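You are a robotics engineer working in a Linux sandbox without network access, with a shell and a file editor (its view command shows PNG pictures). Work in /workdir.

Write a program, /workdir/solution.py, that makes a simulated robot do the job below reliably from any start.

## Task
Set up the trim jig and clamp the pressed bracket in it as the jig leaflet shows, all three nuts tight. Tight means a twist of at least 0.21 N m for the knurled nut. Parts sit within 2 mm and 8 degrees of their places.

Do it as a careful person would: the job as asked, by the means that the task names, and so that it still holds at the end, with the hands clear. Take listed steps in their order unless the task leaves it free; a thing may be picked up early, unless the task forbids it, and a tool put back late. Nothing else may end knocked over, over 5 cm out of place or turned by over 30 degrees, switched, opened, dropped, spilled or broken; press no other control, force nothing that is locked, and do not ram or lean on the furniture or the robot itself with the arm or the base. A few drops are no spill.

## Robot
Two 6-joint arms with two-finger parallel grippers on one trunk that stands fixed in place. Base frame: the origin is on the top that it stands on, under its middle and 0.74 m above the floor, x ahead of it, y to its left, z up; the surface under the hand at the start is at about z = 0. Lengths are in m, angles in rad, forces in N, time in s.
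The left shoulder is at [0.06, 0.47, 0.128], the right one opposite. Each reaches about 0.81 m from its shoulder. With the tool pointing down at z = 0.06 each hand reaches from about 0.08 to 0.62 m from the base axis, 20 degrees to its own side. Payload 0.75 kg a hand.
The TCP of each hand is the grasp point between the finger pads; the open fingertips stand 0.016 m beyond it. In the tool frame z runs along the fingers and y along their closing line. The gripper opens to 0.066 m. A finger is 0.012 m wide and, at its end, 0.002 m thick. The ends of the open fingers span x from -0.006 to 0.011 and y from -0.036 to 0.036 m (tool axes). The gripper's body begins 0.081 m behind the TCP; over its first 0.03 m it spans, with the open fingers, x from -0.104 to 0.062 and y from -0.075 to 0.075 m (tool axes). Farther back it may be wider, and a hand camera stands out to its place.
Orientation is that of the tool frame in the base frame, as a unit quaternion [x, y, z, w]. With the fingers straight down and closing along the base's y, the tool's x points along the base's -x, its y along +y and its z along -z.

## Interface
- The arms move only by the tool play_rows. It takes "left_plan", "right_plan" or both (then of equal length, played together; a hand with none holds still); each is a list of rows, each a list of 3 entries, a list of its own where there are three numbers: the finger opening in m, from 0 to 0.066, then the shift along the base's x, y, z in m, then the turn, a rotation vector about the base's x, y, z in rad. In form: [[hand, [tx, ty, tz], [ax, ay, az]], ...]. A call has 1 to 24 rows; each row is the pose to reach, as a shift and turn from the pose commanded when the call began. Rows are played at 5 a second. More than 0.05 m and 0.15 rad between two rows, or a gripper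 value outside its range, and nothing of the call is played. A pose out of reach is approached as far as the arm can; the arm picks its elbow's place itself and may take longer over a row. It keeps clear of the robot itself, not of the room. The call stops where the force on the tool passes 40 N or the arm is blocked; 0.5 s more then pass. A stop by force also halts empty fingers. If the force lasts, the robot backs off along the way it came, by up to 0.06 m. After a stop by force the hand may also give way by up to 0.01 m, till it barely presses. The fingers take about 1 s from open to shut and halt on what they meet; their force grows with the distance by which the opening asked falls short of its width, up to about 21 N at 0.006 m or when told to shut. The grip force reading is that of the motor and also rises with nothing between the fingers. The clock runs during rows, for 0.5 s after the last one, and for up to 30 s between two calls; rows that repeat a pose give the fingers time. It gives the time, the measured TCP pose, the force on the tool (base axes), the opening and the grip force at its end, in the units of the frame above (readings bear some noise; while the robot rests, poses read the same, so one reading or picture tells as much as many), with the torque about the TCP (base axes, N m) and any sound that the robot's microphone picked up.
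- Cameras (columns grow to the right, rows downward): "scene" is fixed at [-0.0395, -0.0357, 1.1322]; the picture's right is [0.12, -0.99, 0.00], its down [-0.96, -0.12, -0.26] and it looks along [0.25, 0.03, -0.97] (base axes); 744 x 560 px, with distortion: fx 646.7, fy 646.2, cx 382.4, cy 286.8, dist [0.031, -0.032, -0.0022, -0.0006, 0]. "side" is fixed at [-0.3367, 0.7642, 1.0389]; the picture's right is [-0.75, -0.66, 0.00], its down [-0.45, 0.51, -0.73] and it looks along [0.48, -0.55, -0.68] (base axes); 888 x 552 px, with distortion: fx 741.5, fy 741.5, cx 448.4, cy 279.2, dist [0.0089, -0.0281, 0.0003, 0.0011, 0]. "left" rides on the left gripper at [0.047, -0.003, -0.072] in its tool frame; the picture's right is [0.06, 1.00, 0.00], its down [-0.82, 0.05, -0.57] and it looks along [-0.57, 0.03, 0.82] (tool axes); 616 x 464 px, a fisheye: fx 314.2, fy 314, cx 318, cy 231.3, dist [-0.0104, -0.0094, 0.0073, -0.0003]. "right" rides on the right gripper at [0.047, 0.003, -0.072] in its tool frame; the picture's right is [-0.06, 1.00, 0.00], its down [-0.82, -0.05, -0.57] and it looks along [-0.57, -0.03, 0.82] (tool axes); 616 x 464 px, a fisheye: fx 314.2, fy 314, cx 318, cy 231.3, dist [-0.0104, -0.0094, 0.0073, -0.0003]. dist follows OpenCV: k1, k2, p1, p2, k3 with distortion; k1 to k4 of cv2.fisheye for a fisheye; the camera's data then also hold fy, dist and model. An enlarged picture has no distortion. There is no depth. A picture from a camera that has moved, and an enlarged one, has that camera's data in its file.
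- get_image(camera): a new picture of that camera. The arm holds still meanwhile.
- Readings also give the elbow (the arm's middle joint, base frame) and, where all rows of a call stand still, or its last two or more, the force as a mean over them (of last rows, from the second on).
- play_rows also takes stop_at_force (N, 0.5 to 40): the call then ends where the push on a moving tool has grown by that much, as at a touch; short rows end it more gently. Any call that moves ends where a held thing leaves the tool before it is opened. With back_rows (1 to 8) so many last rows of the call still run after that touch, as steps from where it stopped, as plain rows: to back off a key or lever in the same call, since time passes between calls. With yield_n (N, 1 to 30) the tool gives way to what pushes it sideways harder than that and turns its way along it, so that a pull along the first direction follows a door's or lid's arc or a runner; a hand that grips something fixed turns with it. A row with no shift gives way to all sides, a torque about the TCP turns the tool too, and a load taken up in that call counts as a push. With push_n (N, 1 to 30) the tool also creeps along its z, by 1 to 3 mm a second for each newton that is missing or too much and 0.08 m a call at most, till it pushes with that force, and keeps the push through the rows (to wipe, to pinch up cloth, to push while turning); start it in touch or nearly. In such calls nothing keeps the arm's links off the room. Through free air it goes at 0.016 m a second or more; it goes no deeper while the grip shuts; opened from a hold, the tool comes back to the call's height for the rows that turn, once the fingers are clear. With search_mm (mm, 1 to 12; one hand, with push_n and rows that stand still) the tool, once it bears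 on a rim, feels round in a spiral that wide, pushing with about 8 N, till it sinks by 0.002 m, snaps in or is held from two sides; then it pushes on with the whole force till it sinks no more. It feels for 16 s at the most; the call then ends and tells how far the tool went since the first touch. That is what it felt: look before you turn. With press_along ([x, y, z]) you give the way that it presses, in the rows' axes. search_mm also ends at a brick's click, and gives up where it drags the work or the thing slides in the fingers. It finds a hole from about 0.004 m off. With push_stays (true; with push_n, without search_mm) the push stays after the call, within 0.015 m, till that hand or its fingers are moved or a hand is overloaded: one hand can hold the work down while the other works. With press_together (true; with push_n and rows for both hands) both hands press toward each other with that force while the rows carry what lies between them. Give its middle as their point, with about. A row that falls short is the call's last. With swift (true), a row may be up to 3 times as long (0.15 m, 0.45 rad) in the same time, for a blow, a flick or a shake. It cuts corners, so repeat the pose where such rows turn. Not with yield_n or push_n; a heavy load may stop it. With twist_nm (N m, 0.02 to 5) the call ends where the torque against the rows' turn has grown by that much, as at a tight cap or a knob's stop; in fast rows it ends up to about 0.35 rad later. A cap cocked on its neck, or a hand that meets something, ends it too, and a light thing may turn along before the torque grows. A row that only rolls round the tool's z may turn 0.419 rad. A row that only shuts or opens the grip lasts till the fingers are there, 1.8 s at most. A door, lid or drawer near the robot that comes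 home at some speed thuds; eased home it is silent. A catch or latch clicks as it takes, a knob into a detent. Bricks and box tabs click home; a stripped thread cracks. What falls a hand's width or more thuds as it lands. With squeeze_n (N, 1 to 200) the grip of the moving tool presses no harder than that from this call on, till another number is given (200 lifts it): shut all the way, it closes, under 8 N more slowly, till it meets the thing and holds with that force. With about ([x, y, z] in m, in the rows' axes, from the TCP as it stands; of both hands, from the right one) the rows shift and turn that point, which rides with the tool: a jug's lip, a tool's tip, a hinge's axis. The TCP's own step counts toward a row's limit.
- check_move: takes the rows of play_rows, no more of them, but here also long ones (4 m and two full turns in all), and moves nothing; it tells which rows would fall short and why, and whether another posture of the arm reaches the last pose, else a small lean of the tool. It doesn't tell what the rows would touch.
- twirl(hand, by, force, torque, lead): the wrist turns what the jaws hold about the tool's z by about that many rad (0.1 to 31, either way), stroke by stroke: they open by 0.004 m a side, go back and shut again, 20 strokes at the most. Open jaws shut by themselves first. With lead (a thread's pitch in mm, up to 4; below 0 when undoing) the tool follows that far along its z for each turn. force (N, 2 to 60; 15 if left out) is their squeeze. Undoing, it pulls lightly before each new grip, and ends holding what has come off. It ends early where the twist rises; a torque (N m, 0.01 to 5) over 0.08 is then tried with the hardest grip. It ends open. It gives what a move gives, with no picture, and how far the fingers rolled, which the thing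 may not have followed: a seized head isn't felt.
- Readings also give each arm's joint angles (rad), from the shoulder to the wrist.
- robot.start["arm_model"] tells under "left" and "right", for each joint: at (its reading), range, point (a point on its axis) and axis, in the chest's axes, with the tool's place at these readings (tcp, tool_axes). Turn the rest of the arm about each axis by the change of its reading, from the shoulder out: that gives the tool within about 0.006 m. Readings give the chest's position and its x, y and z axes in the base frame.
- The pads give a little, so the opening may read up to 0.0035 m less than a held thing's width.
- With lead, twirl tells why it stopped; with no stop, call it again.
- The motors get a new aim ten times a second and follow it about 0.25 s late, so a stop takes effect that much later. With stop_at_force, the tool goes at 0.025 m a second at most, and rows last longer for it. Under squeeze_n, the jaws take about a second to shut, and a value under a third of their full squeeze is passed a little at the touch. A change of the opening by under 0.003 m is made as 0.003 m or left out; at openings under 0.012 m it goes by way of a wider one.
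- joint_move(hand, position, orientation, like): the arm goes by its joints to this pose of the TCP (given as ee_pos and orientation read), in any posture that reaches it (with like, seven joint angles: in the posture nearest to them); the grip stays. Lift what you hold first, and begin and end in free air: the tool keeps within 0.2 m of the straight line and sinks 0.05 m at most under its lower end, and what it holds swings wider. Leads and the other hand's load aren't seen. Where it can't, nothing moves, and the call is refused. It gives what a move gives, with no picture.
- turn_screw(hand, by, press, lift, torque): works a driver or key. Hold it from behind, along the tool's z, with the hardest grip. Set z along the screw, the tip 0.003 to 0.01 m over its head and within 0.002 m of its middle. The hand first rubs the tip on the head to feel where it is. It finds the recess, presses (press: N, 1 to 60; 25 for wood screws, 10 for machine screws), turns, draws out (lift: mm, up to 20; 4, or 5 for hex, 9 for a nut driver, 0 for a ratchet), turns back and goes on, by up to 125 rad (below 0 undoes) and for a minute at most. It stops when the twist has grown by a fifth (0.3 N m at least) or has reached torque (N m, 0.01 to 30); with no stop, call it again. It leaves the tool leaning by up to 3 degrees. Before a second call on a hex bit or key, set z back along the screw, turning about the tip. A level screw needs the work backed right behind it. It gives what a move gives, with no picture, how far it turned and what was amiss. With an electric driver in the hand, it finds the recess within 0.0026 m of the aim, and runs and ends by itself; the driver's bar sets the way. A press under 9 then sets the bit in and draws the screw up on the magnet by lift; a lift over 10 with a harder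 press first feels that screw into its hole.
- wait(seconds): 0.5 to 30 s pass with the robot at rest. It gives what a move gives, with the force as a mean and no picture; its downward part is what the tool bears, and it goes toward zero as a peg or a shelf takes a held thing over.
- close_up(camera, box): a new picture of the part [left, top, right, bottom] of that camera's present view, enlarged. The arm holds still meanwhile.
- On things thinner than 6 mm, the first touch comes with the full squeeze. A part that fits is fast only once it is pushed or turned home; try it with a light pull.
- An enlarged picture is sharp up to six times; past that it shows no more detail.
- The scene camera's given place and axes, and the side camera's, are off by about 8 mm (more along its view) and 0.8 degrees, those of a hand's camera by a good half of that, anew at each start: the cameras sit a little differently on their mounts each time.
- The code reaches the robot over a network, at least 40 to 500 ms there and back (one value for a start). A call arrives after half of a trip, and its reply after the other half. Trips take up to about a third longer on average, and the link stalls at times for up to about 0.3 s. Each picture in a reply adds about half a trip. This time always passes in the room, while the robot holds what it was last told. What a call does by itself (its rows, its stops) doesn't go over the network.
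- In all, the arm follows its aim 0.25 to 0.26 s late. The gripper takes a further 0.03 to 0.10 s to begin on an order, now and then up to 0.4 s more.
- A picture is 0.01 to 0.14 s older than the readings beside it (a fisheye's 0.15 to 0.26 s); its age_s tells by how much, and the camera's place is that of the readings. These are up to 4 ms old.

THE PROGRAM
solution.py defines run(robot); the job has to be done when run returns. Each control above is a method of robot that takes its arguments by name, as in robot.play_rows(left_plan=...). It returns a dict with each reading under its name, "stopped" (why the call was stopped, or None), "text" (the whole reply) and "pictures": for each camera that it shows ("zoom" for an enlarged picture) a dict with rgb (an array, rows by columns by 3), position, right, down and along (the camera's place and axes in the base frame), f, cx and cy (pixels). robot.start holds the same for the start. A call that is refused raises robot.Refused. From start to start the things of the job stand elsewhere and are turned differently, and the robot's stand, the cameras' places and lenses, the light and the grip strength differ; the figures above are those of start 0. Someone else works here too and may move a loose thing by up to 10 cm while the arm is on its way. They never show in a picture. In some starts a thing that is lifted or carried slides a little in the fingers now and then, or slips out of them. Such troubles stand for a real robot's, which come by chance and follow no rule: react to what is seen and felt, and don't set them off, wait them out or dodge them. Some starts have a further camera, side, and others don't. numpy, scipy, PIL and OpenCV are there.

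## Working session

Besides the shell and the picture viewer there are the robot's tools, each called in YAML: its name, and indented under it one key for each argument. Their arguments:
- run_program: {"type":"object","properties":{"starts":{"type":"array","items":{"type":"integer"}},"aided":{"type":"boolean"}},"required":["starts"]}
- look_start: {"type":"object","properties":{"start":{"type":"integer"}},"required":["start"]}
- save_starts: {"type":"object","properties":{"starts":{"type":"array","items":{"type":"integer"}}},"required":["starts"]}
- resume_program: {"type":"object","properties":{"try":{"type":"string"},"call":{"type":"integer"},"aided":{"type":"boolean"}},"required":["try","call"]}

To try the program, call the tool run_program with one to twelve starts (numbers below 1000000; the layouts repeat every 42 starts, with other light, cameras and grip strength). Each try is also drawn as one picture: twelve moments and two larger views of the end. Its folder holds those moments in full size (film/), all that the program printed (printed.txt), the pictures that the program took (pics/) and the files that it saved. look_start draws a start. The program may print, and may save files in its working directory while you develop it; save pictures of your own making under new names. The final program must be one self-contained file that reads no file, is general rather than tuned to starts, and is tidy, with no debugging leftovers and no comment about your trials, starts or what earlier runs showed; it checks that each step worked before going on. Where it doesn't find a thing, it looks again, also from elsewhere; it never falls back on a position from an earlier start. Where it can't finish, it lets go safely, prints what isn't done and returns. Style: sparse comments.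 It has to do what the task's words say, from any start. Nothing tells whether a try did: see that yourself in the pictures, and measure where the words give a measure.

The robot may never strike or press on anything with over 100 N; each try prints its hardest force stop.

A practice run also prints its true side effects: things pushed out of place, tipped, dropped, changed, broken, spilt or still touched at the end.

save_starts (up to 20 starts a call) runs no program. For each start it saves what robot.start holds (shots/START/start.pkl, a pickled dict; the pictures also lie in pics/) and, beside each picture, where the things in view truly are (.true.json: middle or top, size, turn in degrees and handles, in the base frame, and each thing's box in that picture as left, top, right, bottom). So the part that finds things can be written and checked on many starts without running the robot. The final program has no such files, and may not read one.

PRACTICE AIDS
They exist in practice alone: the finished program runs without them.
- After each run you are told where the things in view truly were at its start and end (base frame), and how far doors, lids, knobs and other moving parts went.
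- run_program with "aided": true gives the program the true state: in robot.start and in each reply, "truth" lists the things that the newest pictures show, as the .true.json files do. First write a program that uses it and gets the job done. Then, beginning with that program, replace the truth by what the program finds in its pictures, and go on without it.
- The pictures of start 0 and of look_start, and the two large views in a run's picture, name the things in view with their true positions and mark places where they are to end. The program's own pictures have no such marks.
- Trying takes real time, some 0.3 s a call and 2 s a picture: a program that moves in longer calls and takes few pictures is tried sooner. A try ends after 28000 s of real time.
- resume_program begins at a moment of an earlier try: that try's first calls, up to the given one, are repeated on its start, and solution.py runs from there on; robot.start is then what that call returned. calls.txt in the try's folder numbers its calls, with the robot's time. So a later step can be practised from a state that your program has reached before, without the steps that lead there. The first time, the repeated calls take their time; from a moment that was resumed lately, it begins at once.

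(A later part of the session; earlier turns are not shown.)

run_program:
  starts: [111,118,108,106,52,75,49,56]

```text
start 111: the program ran to its end; ended at 1228 s after 620 calls; force stops 0; side effects: none; picture: runs/039_start111/film.png
truly, at the start (base frame, m): black rest button middle [0.307, 0.364, 0.016], turned -81.0 degrees; black rest button middle [0.314, 0.115, 0.016], turned -30.0 degrees; black rest button middle [0.137, 0.142, 0.011], turned 177.0 degrees; brass locating pin middle [-0.011, 0.103, 0.023], turned 46.0 degrees; brass locating pin middle [0.187, 0.328, 0.011], turned 180.0 degrees; red guide post middle [0.393, 0.255, 0.036], turned -77.0 degrees; red guide post middle [0.368, -0.038, 0.036], turned 87.0 degrees; blue heel post middle [0.443, 0.296, 0.02], turned -111.0 degrees; blue heel post middle [-0.001, 0.172, 0.02], turned 49.0 degrees; blue heel post middle [0.059, 0.34, 0.02], turned -62.0 degrees; pressed seat bracket middle [0.256, -0.491, 0.015], turned -146.0 degrees; clamp strap middle [0.314, -0.237, 0.02], turned -89.0 degrees; thick washer middle [0.232, -0.238, 0.017], turned -89.0 degrees; clamp strap middle [0.315, -0.283, 0.02], turned -89.0 degrees; thick washer middle [0.233, -0.284, 0.017], turned -89.0 degrees; clamp strap middle [0.315, -0.329, 0.02], turned -89.0 degrees
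truly, at the end (base frame, m): black rest button middle [0.267, -0.05, 0.022], turned -109.0 degrees; black rest button middle [0.203, -0.146, 0.022], turned -5.0 degrees; brass locating pin middle [0.267, 0.046, 0.029], turned 167.0 degrees; brass locating pin middle [0.267, -0.146, 0.029], turned 121.0 degrees; red guide post middle [0.235, 0.078, 0.042], turned -77.0 degrees; red guide post middle [0.235, -0.178, 0.042], turned -101.0 degrees; blue heel post middle [0.139, 0.046, 0.026], turned 61.0 degrees; blue heel post middle [0.331, -0.05, 0.026], turned 51.0 degrees; blue heel post middle [0.139, -0.146, 0.026], turned 169.0 degrees; pressed seat bracket middle [0.235, -0.049, 0.052], turned -90.0 degrees; clamp strap middle [0.3, -0.05, 0.045], turned 90.0 degrees; thick washer middle [0.171, 0.046, 0.052], turned 15.0 degrees; clamp strap middle [0.169, 0.046, 0.045], turned -90.0 degrees; thick washer middle [0.171, -0.146, 0.052], turned -113.0 degrees; clamp strap middle [0.169, -0.147, 0.045], turned -90.0 degrees; thick washer middle [0.298, -0.05, 0.052], turned -82.0 degrees
The bracket is clamped and all three nuts are tight.

start 118: the program ran to its end; ended at 1322 s after 645 calls; force stops 0; side effects: none; picture: runs/039_start118/film.png
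truly, at the start (base frame, m): black rest button middle [0.357, 0.139, 0.016], turned 40.0 degrees; black rest button middle [0.175, -0.098, 0.016], turned -29.0 degrees; black rest button middle [0.096, -0.033, 0.016], turned -151.0 degrees; brass locating pin middle [0.281, -0.084, 0.023], turned 155.0 degrees; brass locating pin middle [0.476, -0.097, 0.023], turned -53.0 degrees; red guide post middle [0.555, 0.071, 0.036], turned 175.0 degrees; red guide post middle [0.487, -0.205, 0.017], turned 156.0 degrees; blue heel post middle [0.29, 0.166, 0.02], turned -133.0 degrees; blue heel post middle [0.138, 0.106, 0.02], turned 125.0 degrees; blue heel post middle [0.196, -0.045, 0.02], turned -26.0 degrees; pressed seat bracket middle [0.225, -0.684, 0.015], turned 171.0 degrees; clamp strap middle [0.401, -0.466, 0.02], turned -99.0 degrees; thick washer middle [0.32, -0.453, 0.017], turned -99.0 degrees; clamp strap middle [0.394, -0.511, 0.02], turned -99.0 degrees; thick washer middle [0.313, -0.499, 0.017], turned -99.0 degrees; clamp strap middle [0.386, -0.557, 0.02], turned -99.0 degrees
truly, at the end (base frame, m): black rest button middle [0.303, -0.346, 0.022], turned 128.0 degrees; black rest button middle [0.303, -0.154, 0.022], turned -33.0 degrees; black rest button middle [0.367, -0.25, 0.022], turned 83.0 degrees; brass locating pin middle [0.367, -0.154, 0.029], turned -156.0 degrees; brass locating pin middle [0.367, -0.346, 0.029], turned 56.0 degrees; red guide post middle [0.335, -0.122, 0.042], turned 79.0 degrees; red guide post middle [0.335, -0.378, 0.042], turned -118.0 degrees; blue heel post middle [0.239, -0.346, 0.026], turned 89.0 degrees; blue heel post middle [0.239, -0.154, 0.026], turned -25.0 degrees; blue heel post middle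 [0.431, -0.25, 0.026], turned -26.0 degrees; pressed seat bracket middle [0.335, -0.251, 0.052], turned -90.0 degrees; clamp strap middle [0.27, -0.346, 0.045], turned -90.0 degrees; thick washer middle [0.271, -0.154, 0.052], turned 89.0 degrees; clamp strap middle [0.401, -0.25, 0.045], turned 90.0 degrees; thick washer middle [0.399, -0.25, 0.052], turned 90.0 degrees; clamp strap middle [0.269, -0.154, 0.045], turned -90.0 degrees
The bracket is clamped and all three nuts are tight.

start 108: the program ran to its end; ended at 1334 s after 625 calls; force stops 0; side effects: none; picture: runs/039_start108/film.png
truly, at the start (base frame, m): black rest button middle [0.136, 0.05, 0.016], turned 88.0 degrees; black rest button middle [0.269, 0.016, 0.015], turned -9.0 degrees; black rest button middle [0.12, -0.017, 0.016], turned -65.0 degrees; brass locating pin middle [0.513, 0.153, 0.023], turned -148.0 degrees; brass locating pin middle [0.481, -0.145, 0.023], turned -73.0 degrees; red guide post middle [0.201, 0.102, 0.036], turned -28.0 degrees; red guide post middle [0.451, 0.016, 0.036], turned 31.0 degrees; blue heel post middle [0.479, -0.025, 0.02], turned 11.0 degrees; blue heel post middle [0.167, -0.034, 0.02], turned -80.0 degrees; blue heel post middle [0.382, 0.108, 0.027], turned 109.0 degrees; pressed seat bracket middle [0.301, -0.651, 0.015], turned -4.0 degrees; clamp strap middle [0.412, -0.343, 0.02], turned -90.0 degrees; thick washer middle [0.33, -0.344, 0.017], turned -90.0 degrees; clamp strap middle [0.413, -0.389, 0.02], turned -90.0 degrees; thick washer middle [0.331, -0.39, 0.017], turned -90.0 degrees; clamp strap middle [0.413, -0.435, 0.02], turned -90.0 degrees
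truly, at the end (base frame, m): black rest button middle [0.303, -0.054, 0.022], turned 44.0 degrees; black rest button middle [0.303, -0.246, 0.022], turned -132.0 degrees; black rest button middle [0.367, -0.15, 0.022], turned -64.0 degrees; brass locating pin middle [0.367, -0.054, 0.029], turned -102.0 degrees; brass locating pin middle [0.367, -0.246, 0.029], turned 165.0 degrees; red guide post middle [0.335, -0.022, 0.042], turned 62.0 degrees; red guide post middle [0.335, -0.278, 0.042], turned -30.0 degrees; blue heel post middle [0.239, -0.246, 0.026], turned -33.0 degrees; blue heel post middle [0.239, -0.054, 0.026], turned 101.0 degrees; blue heel post middle [0.431, -0.15, 0.026], turned 170.0 degrees; pressed seat bracket middle [0.334, -0.15, 0.052], turned -90.0 degrees; clamp strap middle [0.269, -0.053, 0.045], turned -90.0 degrees; thick washer middle [0.271, -0.053, 0.052], turned 29.0 degrees; clamp strap middle [0.401, -0.149, 0.045], turned 90.0 degrees; thick washer middle [0.399, -0.15, 0.052], turned 90.0 degrees; clamp strap middle [0.269, -0.246, 0.045], turned -90.0 degrees
The bracket is clamped and all three nuts are tight.

start 106: the program ran to its end; ended at 1294 s after 642 calls; force stops 0; side effects: none; picture: runs/039_start106/film.png
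truly, at the start (base frame, m): black rest button middle [0.31, 0.31, 0.016], turned 49.0 degrees; black rest button middle [0.05, 0.192, 0.016], turned 107.0 degrees; black rest button middle [0.2, 0.066, 0.015], turned 153.0 degrees; brass locating pin middle [0.532, 0.184, 0.023], turned 143.0 degrees; brass locating pin middle [0.44, 0.289, 0.023], turned 105.0 degrees; red guide post middle [0.434, -0.098, 0.036], turned -24.0 degrees; red guide post middle [0.383, 0.065, 0.036], turned -111.0 degrees; blue heel post middle [0.194, 0.327, 0.011], turned -158.0 degrees; blue heel post middle [0.441, 0.186, 0.02], turned 111.0 degrees; blue heel post middle [0.222, 0.266, 0.011], turned -21.0 degrees; pressed seat bracket middle [0.357, -0.54, 0.015], turned 0.0 degrees; clamp strap middle [0.348, -0.291, 0.02], turned -88.0 degrees; thick washer middle [0.267, -0.293, 0.017], turned -89.0 degrees; clamp strap middle [0.35, -0.337, 0.02], turned -89.0 degrees; thick washer middle [0.268, -0.339, 0.017], turned -89.0 degrees; clamp strap middle [0.351, -0.383, 0.02], turned -89.0 degrees
truly, at the end (base frame, m): black rest button middle [0.317, -0.1, 0.022], turned -6.0 degrees; black rest button middle [0.253, -0.004, 0.022], turned 121.0 degrees; black rest button middle [0.253, -0.196, 0.022], turned 70.0 degrees; brass locating pin middle [0.317, -0.196, 0.029], turned 125.0 degrees; brass locating pin middle [0.317, -0.004, 0.029], turned -169.0 degrees; red guide post middle [0.285, -0.228, 0.042], turned 142.0 degrees; red guide post middle [0.285, 0.028, 0.042], turned 173.0 degrees; blue heel post middle [0.381, -0.1, 0.026], turned 145.0 degrees; blue heel post middle [0.189, -0.004, 0.026], turned -69.0 degrees; blue heel post middle [0.189, -0.196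, 0.026], turned -20.0 degrees; pressed seat bracket middle [0.285, -0.101, 0.052], turned -90.0 degrees; clamp strap middle [0.35, -0.1, 0.045], turned 90.0 degrees; thick washer middle [0.349, -0.1, 0.052], turned -75.0 degrees; clamp strap middle [0.218, -0.004, 0.045], turned -90.0 degrees; thick washer middle [0.221, -0.003, 0.052], turned -75.0 degrees; clamp strap middle [0.219, -0.195, 0.045], turned -90.0 degrees
The bracket is clamped and all three nuts are tight.

start 52: the program ran to its end; ended at 1287 s after 630 calls; force stops 0; side effects: none; picture: runs/039_start52/film.png
truly, at the start (base frame, m): black rest button middle [0.207, 0.381, 0.016], turned 56.0 degrees; black rest button middle [0.029, 0.271, 0.016], turned -38.0 degrees; black rest button middle [0.132, 0.043, 0.011], turned 90.0 degrees; brass locating pin middle [0.479, 0.276, 0.023], turned -137.0 degrees; brass locating pin middle [0.088, 0.343, 0.023], turned -25.0 degrees; red guide post middle [0.146, 0.275, 0.036], turned -117.0 degrees; red guide post middle [0.071, 0.145, 0.036], turned 46.0 degrees; blue heel post middle [0.374, 0.115, 0.018], turned 151.0 degrees; blue heel post middle [0.377, 0.378, 0.02], turned -11.0 degrees; blue heel post middle [0.444, 0.054, 0.011], turned 88.0 degrees; pressed seat bracket middle [0.356, -0.502, 0.015], turned 15.0 degrees; clamp strap middle [0.294, -0.259, 0.02], turned -85.0 degrees; thick washer middle [0.212, -0.266, 0.017], turned -85.0 degrees; clamp strap middle [0.297, -0.305, 0.02], turned -85.0 degrees; thick washer middle [0.216, -0.312, 0.017], turned -85.0 degrees; clamp strap middle [0.301, -0.351, 0.02], turned -85.0 degrees
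truly, at the end (base frame, m): black rest button middle [0.317, -0.05, 0.022], turned -139.0 degrees; black rest button middle [0.253, 0.046, 0.022], turned -52.0 degrees; black rest button middle [0.253, -0.146, 0.022], turned 93.0 degrees; brass locating pin middle [0.317, 0.046, 0.029], turned 41.0 degrees; brass locating pin middle [0.317, -0.146, 0.029], turned -146.0 degrees; red guide post middle [0.285, -0.178, 0.042], turned 140.0 degrees; red guide post middle [0.285, 0.078, 0.042], turned 45.0 degrees; blue heel post middle [0.189, -0.146, 0.026], turned 1.0 degrees; blue heel post middle [0.189, 0.046, 0.026], turned -11.0 degrees; blue heel post middle [0.381, -0.05, 0.026], turned 10.0 degrees; pressed seat bracket middle [0.285, -0.05, 0.052], turned -90.0 degrees; clamp strap middle [0.22, -0.146, 0.045], turned -90.0 degrees; thick washer middle [0.221, -0.147, 0.052], turned -142.0 degrees; clamp strap middle [0.351, -0.05, 0.045], turned 91.0 degrees; thick washer middle [0.221, 0.046, 0.052], turned 113.0 degrees; clamp strap middle [0.219, 0.046, 0.045], turned -90.0 degrees
The bracket is clamped and all three nuts are tight.

start 75: the program ran to its end; ended at 1712 s after 792 calls; force stops 0; side effects: none; picture: runs/039_start75/film.png
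truly, at the start (base frame, m): black rest button middle [0.478, 0.165, 0.016], turned -160.0 degrees; black rest button middle [0.117, -0.032, 0.016], turned 7.0 degrees; black rest button middle [0.416, -0.088, 0.016], turned 103.0 degrees; brass locating pin middle [0.276, 0.235, 0.023], turned 73.0 degrees; brass locating pin middle [0.226, 0.271, 0.023], turned -25.0 degrees; red guide post middle [0.434, -0.035, 0.036], turned 72.0 degrees; red guide post middle [0.202, 0.014, 0.036], turned 37.0 degrees; blue heel post middle [0.441, 0.034, 0.02], turned 91.0 degrees; blue heel post middle [0.405, 0.226, 0.02], turned 20.0 degrees; blue heel post middle [0.445, -0.172, 0.011], turned 87.0 degrees; pressed seat bracket middle [0.491, -0.575, 0.015], turned 171.0 degrees; clamp strap middle [0.37, -0.358, 0.02], turned -96.0 degrees; thick washer middle [0.288, -0.349, 0.017], turned -96.0 degrees; clamp strap middle [0.365, -0.403, 0.02], turned -96.0 degrees; thick washer middle [0.283, -0.394, 0.017], turned -96.0 degrees; clamp strap middle [0.36, -0.449, 0.02], turned -96.0 degrees
truly, at the end (base frame, m): black rest button middle [0.253, -0.054, 0.022], turned -74.0 degrees; black rest button middle [0.317, -0.15, 0.022], turned -155.0 degrees; black rest button middle [0.253, -0.246, 0.022], turned -121.0 degrees; brass locating pin middle [0.317, -0.246, 0.029], turned 132.0 degrees; brass locating pin middle [0.317, -0.054, 0.029], turned -57.0 degrees; red guide post middle [0.285, -0.278, 0.042], turned 87.0 degrees; red guide post middle [0.285, -0.022, 0.042], turned 37.0 degrees; blue heel post middle [0.189, -0.054, 0.026], turned 107.0 degrees; blue heel post middle [0.189, -0.246, 0.026], turned 151.0 degrees; blue heel post middle [0.381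, -0.15, 0.026], turned 158.0 degrees; pressed seat bracket middle [0.285, -0.15, 0.052], turned -90.0 degrees; clamp strap middle [0.35, -0.15, 0.045], turned 89.0 degrees; thick washer middle [0.221, -0.053, 0.052], turned 122.0 degrees; clamp strap middle [0.219, -0.246, 0.045], turned -90.0 degrees; thick washer middle [0.221, -0.246, 0.052], turned -45.0 degrees; clamp strap middle [0.218, -0.054, 0.045], turned -90.0 degrees
The bracket is clamped and all three nuts are tight.

start 49: the program ran to its end; ended at 2425 s after 1019 calls; force stops 0; side effects: none; picture: runs/039_start49/film.png
truly, at the start (base frame, m): black rest button middle [0.566, 0.301, 0.016], turned 86.0 degrees; black rest button middle [0.519, 0.273, 0.011], turned -87.0 degrees; black rest button middle [0.182, -0.092, 0.011], turned 90.0 degrees; brass locating pin middle [0.18, 0.169, 0.023], turned 72.0 degrees; brass locating pin middle [0.155, 0.224, 0.023], turned 34.0 degrees; red guide post middle [0.291, 0.342, 0.036], turned -62.0 degrees; red guide post middle [0.486, 0.092, 0.018], turned -103.0 degrees; blue heel post middle [0.146, 0.019, 0.02], turned -147.0 degrees; blue heel post middle [0.236, 0.234, 0.02], turned 88.0 degrees; blue heel post middle [0.314, 0.39, 0.02], turned 142.0 degrees; pressed seat bracket middle [0.355, -0.503, 0.015], turned 122.0 degrees; clamp strap middle [0.427, -0.244, 0.02], turned -92.0 degrees; thick washer middle [0.345, -0.241, 0.017], turned -92.0 degrees; clamp strap middle [0.426, -0.29, 0.02], turned -92.0 degrees; thick washer middle [0.344, -0.287, 0.017], turned -92.0 degrees; clamp strap middle [0.424, -0.336, 0.02], turned -92.0 degrees
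truly, at the end (base frame, m): black rest button middle [0.303, 0.046, 0.022], turned -56.0 degrees; black rest button middle [0.303, -0.146, 0.022], turned 27.0 degrees; black rest button middle [0.367, -0.05, 0.022], turned -92.0 degrees; brass locating pin middle [0.367, -0.146, 0.029], turned 101.0 degrees; brass locating pin middle [0.367, 0.046, 0.029], turned 105.0 degrees; red guide post middle [0.335, 0.078, 0.042], turned -61.0 degrees; red guide post middle [0.335, -0.178, 0.042], turned -49.0 degrees; blue heel post middle [0.239, -0.146, 0.026], turned 49.0 degrees; blue heel post middle [0.431, -0.05, 0.026], turned 80.0 degrees; blue heel post middle [0.239, 0.046, 0.026], turned 113.0 degrees; pressed seat bracket middle [0.336, -0.05, 0.052], turned -90.0 degrees; clamp strap middle [0.269, 0.046, 0.046], turned -90.0 degrees; thick washer middle [0.399, -0.049, 0.052], turned -75.0 degrees; clamp strap middle [0.269, -0.146, 0.045], turned -90.0 degrees; thick washer middle [0.271, 0.046, 0.053], turned -98.0 degrees; clamp strap middle [0.401, -0.05, 0.045], turned 90.0 degrees
Stopping: not every nut could be put in its place.
Not done: 1 x nut to be seated, 3 x nut to be tightened.

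start 56: the program ran to its end; ended at 1347 s after 684 calls; force stops 0; side effects: none; picture: runs/039_start56/film.png
truly, at the start (base frame, m): black rest button middle [0.469, 0.225, 0.016], turned -118.0 degrees; black rest button middle [0.361, 0.256, 0.016], turned -57.0 degrees; black rest button middle [0.409, 0.213, 0.016], turned 99.0 degrees; brass locating pin middle [0.347, 0.017, 0.023], turned -93.0 degrees; brass locating pin middle [0.172, 0.172, 0.023], turned 154.0 degrees; red guide post middle [0.204, 0.215, 0.036], turned 89.0 degrees; red guide post middle [0.629, 0.172, 0.036], turned 91.0 degrees; blue heel post middle [0.18, -0.174, 0.02], turned 113.0 degrees; blue heel post middle [0.533, 0.152, 0.02], turned -120.0 degrees; blue heel post middle [0.113, 0.026, 0.02], turned 69.0 degrees; pressed seat bracket middle [0.276, -0.594, 0.015], turned 23.0 degrees; clamp strap middle [0.435, -0.364, 0.02], turned -94.0 degrees; thick washer middle [0.352, -0.357, 0.019], turned -91.0 degrees; clamp strap middle [0.432, -0.41, 0.02], turned -94.0 degrees; thick washer middle [0.35, -0.404, 0.017], turned -98.0 degrees; clamp strap middle [0.428, -0.456, 0.02], turned -94.0 degrees
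truly, at the end (base frame, m): black rest button middle [0.303, -0.054, 0.022], turned -119.0 degrees; black rest button middle [0.367, -0.15, 0.022], turned -117.0 degrees; black rest button middle [0.303, -0.246, 0.022], turned -19.0 degrees; brass locating pin middle [0.367, -0.246, 0.029], turned 88.0 degrees; brass locating pin middle [0.367, -0.054, 0.029], turned 107.0 degrees; red guide post middle [0.335, -0.022, 0.042], turned -180.0 degrees; red guide post middle [0.335, -0.278, 0.042], turned -147.0 degrees; blue heel post middle [0.239, -0.246, 0.026], turned 114.0 degrees; blue heel post middle [0.431, -0.15, 0.026], turned -146.0 degrees; blue heel post middle [0.239, -0.054, 0.026], turned -110.0 degrees; pressed seat bracket middle [0.335, -0.15, 0.052], turned -90.0 degrees; clamp strap middle [0.27, -0.054, 0.045], turned -90.0 degrees; thick washer middle [0.271, -0.246, 0.052], turned 97.0 degrees; clamp strap middle [0.401, -0.149, 0.045], turned 90.0 degrees; thick washer middle [0.271, -0.054, 0.052], turned -106.0 degrees; clamp strap middle [0.269, -0.246, 0.045], turned -90.0 degrees
The bracket is clamped and all three nuts are tight.
```

```bash
cd /workdir; ls runs | tail -30; python3 dev/sum.py runs/039_start* | head -120
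```

```text
030_start1
031_start1
032_start1
033_start1
034_start1
035_start0
035_start19
035_start2
035_start24
035_start3
035_start31
035_start5
035_start8
036_start0
036_start19
036_start3
036_start31
037_start0
038_start64
038_start66
038_start69
038_start76
039_start106
039_start108
039_start111
039_start118
039_start49
039_start52
039_start56
039_start75
## runs/039_start106 642 END 100.87
   178 -- heel post l(231,279,18 t29 o37) l(187,-192,41 t62 o37)
     181 PRINT Recovering: the heel post is not where it should be.
   223 -- heel post r(119,201,16 t40 o37) r(379,-101,42 t50 o37)
     228 landed [ 0.44 1.34 -5.22 -4.79 -5.23 -4.02] None
   342 -- washer r(265,-294,32 t0 o39) r(348,-102,71 t0 o39)
     361 pushed [-0.05 0.03 -2.46 -0.57 -2.35 1.3 ]
   {'relocate': 0.61, 'held': 0.56, 'fixture': 0.39, 't': [0.43, 0.5, 0.27, 0.41]}
## runs/039_start108 625 END 72.33
     81 find rest button 1.11 [276.61 19.81 16.82] 45.49
   193 -- heel post r(484,-19,37 t15 o37) r(434,-145,43 t15 o37)
     196 landed [ 0.13 -1. 8.02 7.86 -9.31 2.85] None
     200 PRINT Recovering: the hand does not get to the part.
   217 -- heel post r(482,-27,35 t15 o37) r(237,-246,41 t15 o37)
     221 landed [-0.28 0.96 6.72 8.2 -5.13 6.73] None
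   {'relocate': 0.61, 'held': 0.59, 'fixture': 0.36, 't': [0.26, 0.4, 0.41, 0.23, 0.37]}
## runs/039_start111 620 END 93.0
     68 find bracket 1.12 [ 264.75 -486.98 14.73] 0.0
     76 find bracket 1.16 [ 264.51 -486.97 14.59] 0.0
     76 find locating pin 1.13 [187.55 332.02 11.11] 90.0
     86 find heel post 1.01 [ 3.55 171.43 21.56] 17.1
   123 -- rest button l(142,144,21 t16 o47) l(380,335,20 t0 o47)
     136 relocate 0.27 [ 0.72 0.58 -0.18] 0.84
     136 PRINT Recovering: the rest button is not where it should be.
   146 -- rest button l(396,346,16 t40 o37) l(210,-137,41 t50 o37)
     154 held 0.77 [-0.2 0.39 1.9 ] [-0.11 -3.8 0.13]
   188 -- locating pin l(380,357,16 t40 o37) l(269,-138,44 t50 o37)
     197 held 0.66 [0.85 0.43 3.47] [-0.48 -4.22 0.53]
   280 -- bracket r(267,-485,25 t0 o55) r(240,-43,63 t0 o55)
     287 held 0.55 [9.34 0.11 9.6 ] [-0.55 -4.69 0.23]
     289 replanned r(239,-31,72 t5 o55)
     294 pushed [-0.24 0.93 -3.03 -4.05 0.31 2.92]
     296 replanned r(239,-32,74 t6 o55)
   379 -- washer r(244,-279,32 t0 o39) r(181,-143,71 t0 o39)
     389 pushed [ 0.83 -0.23 -2.8 -6.03 1.58 1.74]
   408 -- nut r(375,-102,23 t0 o42) r(308,-45,85 t0 o42)
     417 held 0.7 [ 1.01 -0.24 2.93] [ 0.01 -1.58 0. ]
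   {'relocate': 0.52, 'held': 0.55, 'fixture': 0.35, 't': [0.42, 0.38, 0.34]}
## runs/039_start118 645 END 90.96
     77 find nut 1.11 [ 478.88 -249.46 12.44] 49.56
   85 -- rest button r(177,-98,35 t0 o37) r(359,-249,41 t0 o37)
     91 PRINT Recovering: the rest button is not where it should be.
     91 TROUBLE the rest button is not where it should be stopped in row 4 (right hand): the held thing left the tool; the commanded pose is now the measur
     91 TEXT stopped in row 4 (right hand): the held thing left the tool; the commanded pose is now the measured one
   260 -- guide post r(487,-205,29 t17 o36) r(177,-63,21 t0 o36)
     264 landed [ 5.22 -0.64 -1.89 3.88 3.28 1.01] None
   292 -- bracket r(217,-684,25 t0 o55) r(332,-246,63 t0 o55)
     295 PRINT Recovering: the bracket lies the other way round.
   297 -- bracket r(224,-684,26 t0 o55) r(332,-246,63 t0 o55)
     306 held 0.64 [0.41 0.15 3.56] [ 0.2 -0.27 0.63]
   {'relocate': 0.63, 'held': 0.64, 'fixture': 0.44, 't': [0.42, 0.45, 0.47]}
## runs/039_start49 1019 END 237.1
   76 -- rest button l(560,302,35 t0 o37) l(293,44,41 t0 o37)
     93 pushed [ 1.26 0.03 -2.51 8.22 6.05 -0.7 ]
     95 replanned l(303,44,41 t1 o37)
     98 held 0.84 [0.49 0.08 0.28] [-0.75 5.34 0.03]
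     107 settled [ 1.35 0.82 1.39 1.47 -1.74 3.17] 1.5 1.0
     113 settled [-0.74 -0.8 0.18 -2.07 0.06 -1. ] -1.5 1.0
   213 -- heel post r(145,18,37 t0 o37) r(229,-148,42 t0 o37)
     222 held 0.85 [ 0.09 0.87 10.75] [ 0.15 -0.25 0. ]
   378 -- washer r(334,-288,32 t0 o39) r(268,-144,71 t0 o39)
     388 PRINT Setting the washer down: the right arm was stopped: stopped in row 7 (right hand): the held thing left the tool; the commanded pose is now t
     388 PRINT Recovering: the washer is not where it should be.
     388 TROUBLE the washer is not where it should be stopped in row 7 (right hand): the held thing left the tool; the commanded pose is now the measured o
     388 TEXT stopped in row 7 (right hand): the held thing left the tool; the commanded pose is now the measured one
   498 -- nut r(460,-155,22 t0 o42) r(389,-53,85 t0 o42)
     507 PRINT Recovering: the nut is not where it should be.
     507 TROUBLE the nut is not where it should be stopped in row 4 (right hand): the held thing left the tool; the commanded pose is now the measured one
     507 TEXT stopped in row 4 (right hand): the held thing left the tool; the commanded pose is now the measured one
   519 -- nut r(205,-360,23 t0 o42) r(389,-53,85 t0 o42)
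     579 PRINT Recovering: the nut is not where it should be.
     589 PRINT Recovering: the nut is not where it should be.
     600 PRINT Recovering: the nut is not where it should be.
     611 PRINT Recovering: the nut is not where it should be.
     622 PRINT Recovering: the nut is not where it should be.
     633 PRINT Recovering: the nut is not where it should be.
     644 PRINT Recovering: the nut is not where it should be.
     655 PRINT Recovering: the nut is not where it should be.
     666 PRINT Recovering: the nut is not where it should be.
     677 PRINT Recovering: the nut is not where it should be.
     688 PRINT Recovering: the nut is not where it should be.
     699 PRINT Recovering: the nut is not where it should be.
     710 PRINT Recovering: the nut is not where it should be.
     721 PRINT Recovering: the nut is not where it should be.
     732 PRINT Recovering: the nut is not where it should be.
     743 PRINT Recovering: the nut is not where it should be.
     754 PRINT Recovering: the nut is not where it should be.
     765 PRINT Recovering: the nut is not where it should be.
     776 PRINT Recovering: the nut is not where it should be.
     787 PRINT Recovering: the nut is not where it should be.
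     798 PRINT Recovering: the nut is not where it should be.
     809 PRINT Recovering: the nut is not where it should be.
     820 PRINT Recovering: the nut is not where it should be.
     831 PRINT Recovering: the nut is not where it should be.
     842 PRINT Recovering: the nut is not where it should be.
     853 PRINT Recovering: the nut is not where it should be.
     864 PRINT Recovering: the nut is not where it should be.
     875 PRINT Recovering: the nut is not where it should be.
     886 PRINT Recovering: the nut is not where it should be.
     897 PRINT Recovering: the nut is not where it should be.
     908 PRINT Recovering: the nut is not where it should be.
     919 PRINT Recovering: the nut is not where it should be.
     930 PRINT Recovering: the nut is not where it should be.
     941 PRINT Recovering: the nut is not where it should be.
     952 PRINT Recovering: the nut is not where it should be.
     963 PRINT Recovering: the nut is not where it should be.
     974 PRINT Recovering: the nut is not where it should be.
     985 PRINT Recovering: the nut is not where it should be.
     996 PRINT Recovering: the nut is not where it should be.
     1007 PRINT Recovering: the nut is not where it should be.
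     1018 PRINT Stopping: not every nut could be put in its place.
     1019 PRINT Not done: 1 x nut to be seated, 3 x nut to be tightened.
   {'relocate': 0.61, 'held': 0.66, 'fixture': 0.33}
## runs/039_start52 630 END 103.02
   123 -- rest button r(135,42,22 t0 o37) r(130,-80,22 t0 o37)
     132 held 0.88 [0.15 0. 1.31] [-0.02 4.66 -0.49]
   369 -- washer r(227,-310,32 t0 o39) r(224,43,71 t0 o39)
     380 pushed [ 0.69 0.38 -2.86 -7.58 0.32 0.53]
   {'relocate': 0.54, 'held': 0.57, 'fixture': 0.41, 't': [0.25, 0.3, 0.38, 0.31]}
## runs/039_start56 684 END 82.61
```

```bash
cd /workdir; python3 dev/sum.py runs/039_start56 runs/039_start75; cat src/80_job.py
```

```text
## runs/039_start56 684 END 82.61
     79 find nut 1.17 [ 472.03 -569.57 8.56] 0.0
   290 -- bracket r(285,-591,25 t0 o55) r(341,-141,63 t0 o55)
     301 held 0.44 [-0.72 0.49 1.08] [-1.65 -0.9 -0.01]
   352 -- washer r(361,-445,32 t0 o39) r(408,-147,71 t0 o39)
     361 held 0.43 [ 0.78 0.63 -1.33] [-0.15 1.83 0. ]
   380 -- nut r(163,-67,22 t0 o42) r(134,-212,22 t0 o42)
     392 PRINT Recovering: the washer is not where it should be.
     402 find washer 1.1 [ 361.09 -351.68 19.06] 8.92
     411 find washer 1.09 [ 360.94 -351.37 18.73] 8.84
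   {'relocate': 0.55, 'held': 0.43, 'fixture': 0.36, 't': [0.44, 0.45, 0.39]}
## runs/039_start75 792 END 132.03
     79 find bracket 1.12 [ 489.31 -574.66 14.56] 0.0
   147 -- locating pin l(223,272,36 t15 o37) l(315,-54,42 t15 o37)
     151 relocate 0.38 [ 0.25 -0.18 0.99] 0.04
     151 PRINT Recovering: the locating pin is not where it should be.
   162 -- locating pin l(273,235,36 t15 o37) l(315,-54,42 t15 o37)
     164 relocate 0.38 [-0.1 0.01 0.94] 0.04
     164 PRINT Recovering: the locating pin is not where it should be.
   175 -- locating pin l(223,272,36 t15 o37) l(315,-54,42 t15 o37)
     177 relocate 0.45 [ 0.08 -0.08 1.19] 0.09
     190 relocate 0.44 [0.42 0.39 0.76] 0.3
   207 -- heel post l(405,227,36 t0 o37) l(181,-53,42 t0 o37)
     211 PRINT Recovering: the heel post is not where it should be.
   255 -- heel post r(437,-172,22 t0 o37) r(134,36,22 t0 o37)
     267 held 0.68 [0.15 0.61 7.81] [-0.03 -9.29 0.4 ]
   272 -- heel post l(119,51,16 t40 o37) l(377,-144,42 t50 o29)
     277 landed [ -1.08 1.01 -24.57 4.27 0.77 -7.38] out of reach
     277 PRINT Recovering: the hand does not get to the part.
     277 TEXT left hand out of reach, approached as far as the arm can: row 3 (row 3: the arm would meet the robot's body; short by 0.023 m and 0.0 rad)
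   279 -- heel post l(122,45,22 t40 o37) l(213,62,36 t50 o37)
     283 landed [ -0.19 0.39 -16.52 1.32 1.87 -1.64] out of reach
     283 PRINT Recovering: the hand does not get to the part.
     283 TEXT left hand out of reach, approached as far as the arm can: row 3 (row 3: the arm would meet the robot's body; short by 0.014 m and 0.0 rad)
   285 -- heel post l(118,50,17 t40 o37) l(377,-144,42 t50 o29)
     289 landed [ 0.53 -0.12 -21.86 3.8 -6.11 -4.42] out of reach
     289 PRINT Recovering: the hand does not get to the part.
     289 TEXT left hand out of reach, approached as far as the arm can: row 3 (row 3: the arm would meet the robot's body; short by 0.019 m and 0.0 rad)
   347 -- guide post r(432,-35,46 t15 o36) r(283,-278,52 t15 o36)
     360 settled [ 0.75 0.21 -0.16 9.22 0.86 3.91] 0.0 -1.0
   {'relocate': 0.38, 'held': 0.55, 'fixture': 0.34, 't': [0.29, 0.28, 0.31, 0.29, 0.28, 0.3, 0.31, 0.27, 0.29]}
# ---------------------------------------------------------------- the job

SURE, LIKELY, POSSIBLE, DOUBTFUL = 1.18, 1.08, 0.97, 0.85


class Job(Handler):
    def __init__(self, robot):
        super().__init__(robot)
        self.shunned, self.doubts = [], []

    def take_in(self, found, close=False, least=SURE):
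        """Adds finds to the world. Doubtful ones are first looked at from nearby."""
        world = self.world
        for merit, kind, T in found:
            part = Part(kind, T)
            known = any(other.kind.shape.distance(apply(inv(other.T), [part.middle]))[0] < MM for other in world.parts)
            if known or merit < DOUBTFUL or not world.missing(kind):
                continue
            note('find', kind.name, merit, part.middle / MM, np.degrees(angle(T[:3, 2], Z)))
            if merit > least:
                world.note_seat(part)
                world.parts.append(part)
            elif close:
                self.doubts.append((merit, kind, T))
            else:
                self.search_near(kind, part.middle, 0.03 + kind.shape.radius, close=True)

    def search_near(self, kind, p, reach, close=False):
        views = self.look_around(p, 0.2 if kind is not BRACKETS else 0.25)
        self.take_in(find_parts([kind], views, self.world, p[:2] - reach, p[:2] + reach), close, LIKELY if close else SURE)

    def search(self, kind, p=None):
        """Looks for the missing parts of a kind: near p, then all over the table, then over the jig."""
        world = self.world
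        if p is not None:
            self.search_near(kind, np.r_[p[:2], 0.02], 0.13 + kind.shape.radius)
        for height in (0.2, 0.15):
            if world.missing(kind):
                views = [view for arm in self.arms for view in self.survey(arm, height)]
                self.take_in(find_parts([kind], views + self.look_around(world.plate[:3, 3], 0.25), world))
        doubts = sorted(self.doubts, key=lambda doubt: -doubt[0])
        self.take_in([doubt for doubt in doubts if doubt[1] is kind], close=True, least=POSSIBLE)
        self.doubts = [doubt for doubt in doubts if doubt[1] is not kind]

    def plan_for(self, part, goals, held=None):
        """A direct transfer if there is a good one, else the best way over other places."""
        direct = plan(self.world, self.arms, part, goals, (), held, self.shunned)
        if direct[0] < 2.3:
            return direct
        return plan(self.world, self.arms, part, goals, stopovers(self.world, part), held, self.shunned)

    def transfer(self, part, goals, first, stance):
        """Picks a part and sets it down as planned, or as is then best if it has shifted in the hand."""
        arm = first.arm
        note('--', part.kind.name, desc(first), desc(stance))
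        self.shunned.append((arm, first.tool))
        hold = self.pick(part, first)
        self.shunned.pop()
        for attempt in range(9):
            there = False
            try:
                if arm.width > 3 * MM:
                    there, hold = self.put(part, hold, stance)
            except Trouble as trouble:
                print('Setting the %s down: %s.' % (part.kind.name, trouble))
                self.shunned.append((arm, stance.tool))
            if arm.width < 3 * MM:
                raise Lost(part, arm.tool[:3, 3])
            if there:
                return self.let_go(part, stance)
            self.regain(arm)
            if attempt >= 1:
                self.shunned.append((arm, stance.tool))
            aside = [place for place in stopovers(self.world, part) if not place.fixture] + [Place(part.T, 2.0)]
            transfers = attempt < 5 and self.plan_for(part, goals, (arm, hold))[1]
            transfers = transfers or plan(self.world, self.arms, part, aside, (), (arm, hold), self.shunned)[1]
            stance = transfers[0][1] if transfers else stance
            note('replanned', desc(stance))
        raise Trouble('the %s cannot be set down' % part.kind.name)

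    def move_aside(self, part):
        """Takes a part that is in the way to a free place. Returns whether there was a way to."""
        goals = [place for place in stopovers(self.world, part)
                 if place.fixture is not PLATE and np.linalg.norm(place.T[:3, 3] - part.middle) > 0.06]
        transfers = plan(self.world, self.arms, part, goals, (), None, self.shunned)[1]
        if transfers:
            self.transfer(part, goals, *transfers[0])
        return bool(transfers)

    def advance(self, kind):
        """One move toward having all parts of this kind in their seats."""
        world = self.world
        parts, goals = world.loose(kind), seats_for(world, kind)
        if kind is BRACKETS:
            for part in world.loose():
                over = (np.abs(apply(inv(world.plate), part.middle)[:2]) < PLATE.box[1, :2]).all()
                if over and part.kind is not kind and self.move_aside(part):
                    return
        plans = [(*plan(world, self.arms, part, goals, (), None, self.shunned), part) for part in parts]
        if min(cost for cost, _, _ in plans) > 2.3:
            plans = [(*self.plan_for(part, goals), part) for part in parts]
        _, transfers, part = min(plans, key=lambda p: p[0])
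        if transfers:
            return self.transfer(part, goals, *transfers[0])
        for part in parts:
            if self.make_way(part, goals):
                return
        raise Lost(part, part.middle)

    def make_way(self, part, goals):
        """Moves aside a loose neighbour that keeps a part from its goals. Returns whether there was one."""
        world = self.world
        spots = np.array([part.middle] + [goal.T[:3, 3] for goal in goals])
        distances = {other: np.linalg.norm(spots - other.middle, axis=1).min() for other in world.loose() if other is not part}
        near = sorted((other for other in distances if distances[other] < 0.12 + part.kind.shape.radius), key=distances.get)
        for others in [[other] for other in near[:4]] + [near] * (len(near) > 1):
            cleared = world.without(*others)
            if plan(cleared, self.arms, part, goals, stopovers(cleared, part))[1] and any(map(self.move_aside, others)):
                return True
        return False

    def step(self, kind):
        """Does the next thing for this kind of part. Returns False where there is none."""
        world = self.world
        nuts = [part for part in world.parts if part.kind is NUTS and part.seat is not None and kind is NUTS]
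        slack = [nut for nut in nuts if not nut.snug]
        doubtful = [nut for nut in nuts if max(nut.twists, default=0) < SURELY_TIGHT and len(nut.twists) < 5]
        if slack:
            self.screw(slack[0])
        elif world.loose(kind):
            self.advance(kind)
        elif world.missing(kind):
            self.search(kind)
            return bool(world.loose(kind))
        elif doubtful:
            self.tighten(doubtful[0])
        else:
            return False
        return True

    def install(self, kind):
        """Seats all parts of a kind, recovering from mishaps on the way."""
        for _ in range(45 if kind is NUTS else 25):
            try:
                if not self.step(kind):
                    break
            except (Trouble, self.robot.Refused) as trouble:
                print('Recovering: %s.' % trouble)
                note('TROUBLE', str(trouble), self.busy.reply['stopped'] or '')
                self.recover(trouble)
        if self.world.free_seats(kind):
            raise Trouble('not every %s could be put in its place' % kind.name)

    def free_hand(self):
        """Lets go of whatever the working hand has, from low down, and lifts the hand clear."""
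        arm = self.busy
        if arm.opening == 0 and arm.width > 3 * MM and arm.load:
            with suppress(Trouble):
                arm.follow(arm.line(shifted(arm.tool, (0.01 - arm.tool[2, 3]) * Z)), stop_at_force=8)
        arm.load = 0.0
        if arm.opening == 0:
            arm.grip(min(arm.width + 0.014, OPEN))
        self.regain(arm)

    def recover(self, trouble):
        self.free_hand()
        if isinstance(trouble, Lost):
            self.world.parts.remove(trouble.part)
            with suppress(Trouble):
                self.search(trouble.part.kind, trouble.p)

    def do(self):
        world = self.world
        views = self.calibrate()
        find_fixtures(views, world)
        self.take_in(find_parts([BRACKETS], views, world, high=world.plate[:2, 3] + (1, -0.15)))
        self.take_in(find_parts(PEGS + [NUTS], views, world))
        for kind in ORDER:
            if world.missing(kind):
                self.search(kind)
        for kind in ORDER:
            self.install(kind)

    def leave(self):
        if self.busy:
            if self.busy.opening == 0 or self.busy.lost:
                self.free_hand()
            self.travel(self.busy, self.home(self.busy))

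    def undone(self):
        tasks = ['%d x %s to be seated' % (n, kind.name) for kind in ORDER if (n := len(self.world.free_seats(kind)))]
        slack = len(NUTS.seats) - sum(max(part.twists, default=0) > TIGHT for part in self.world.parts)
        return tasks + ['%d x nut to be tightened' % slack] * bool(slack)


def run(robot):
    job = Job(robot)
    try:
        job.do()
    except (Trouble, robot.Refused) as trouble:
        print('Stopping: %s.' % trouble)
    with suppress(Trouble, robot.Refused):
        job.leave()
    undone = job.undone()
    print('Not done: %s.' % ', '.join(undone) if undone else 'The bracket is clamped and all three nuts are tight.')
```

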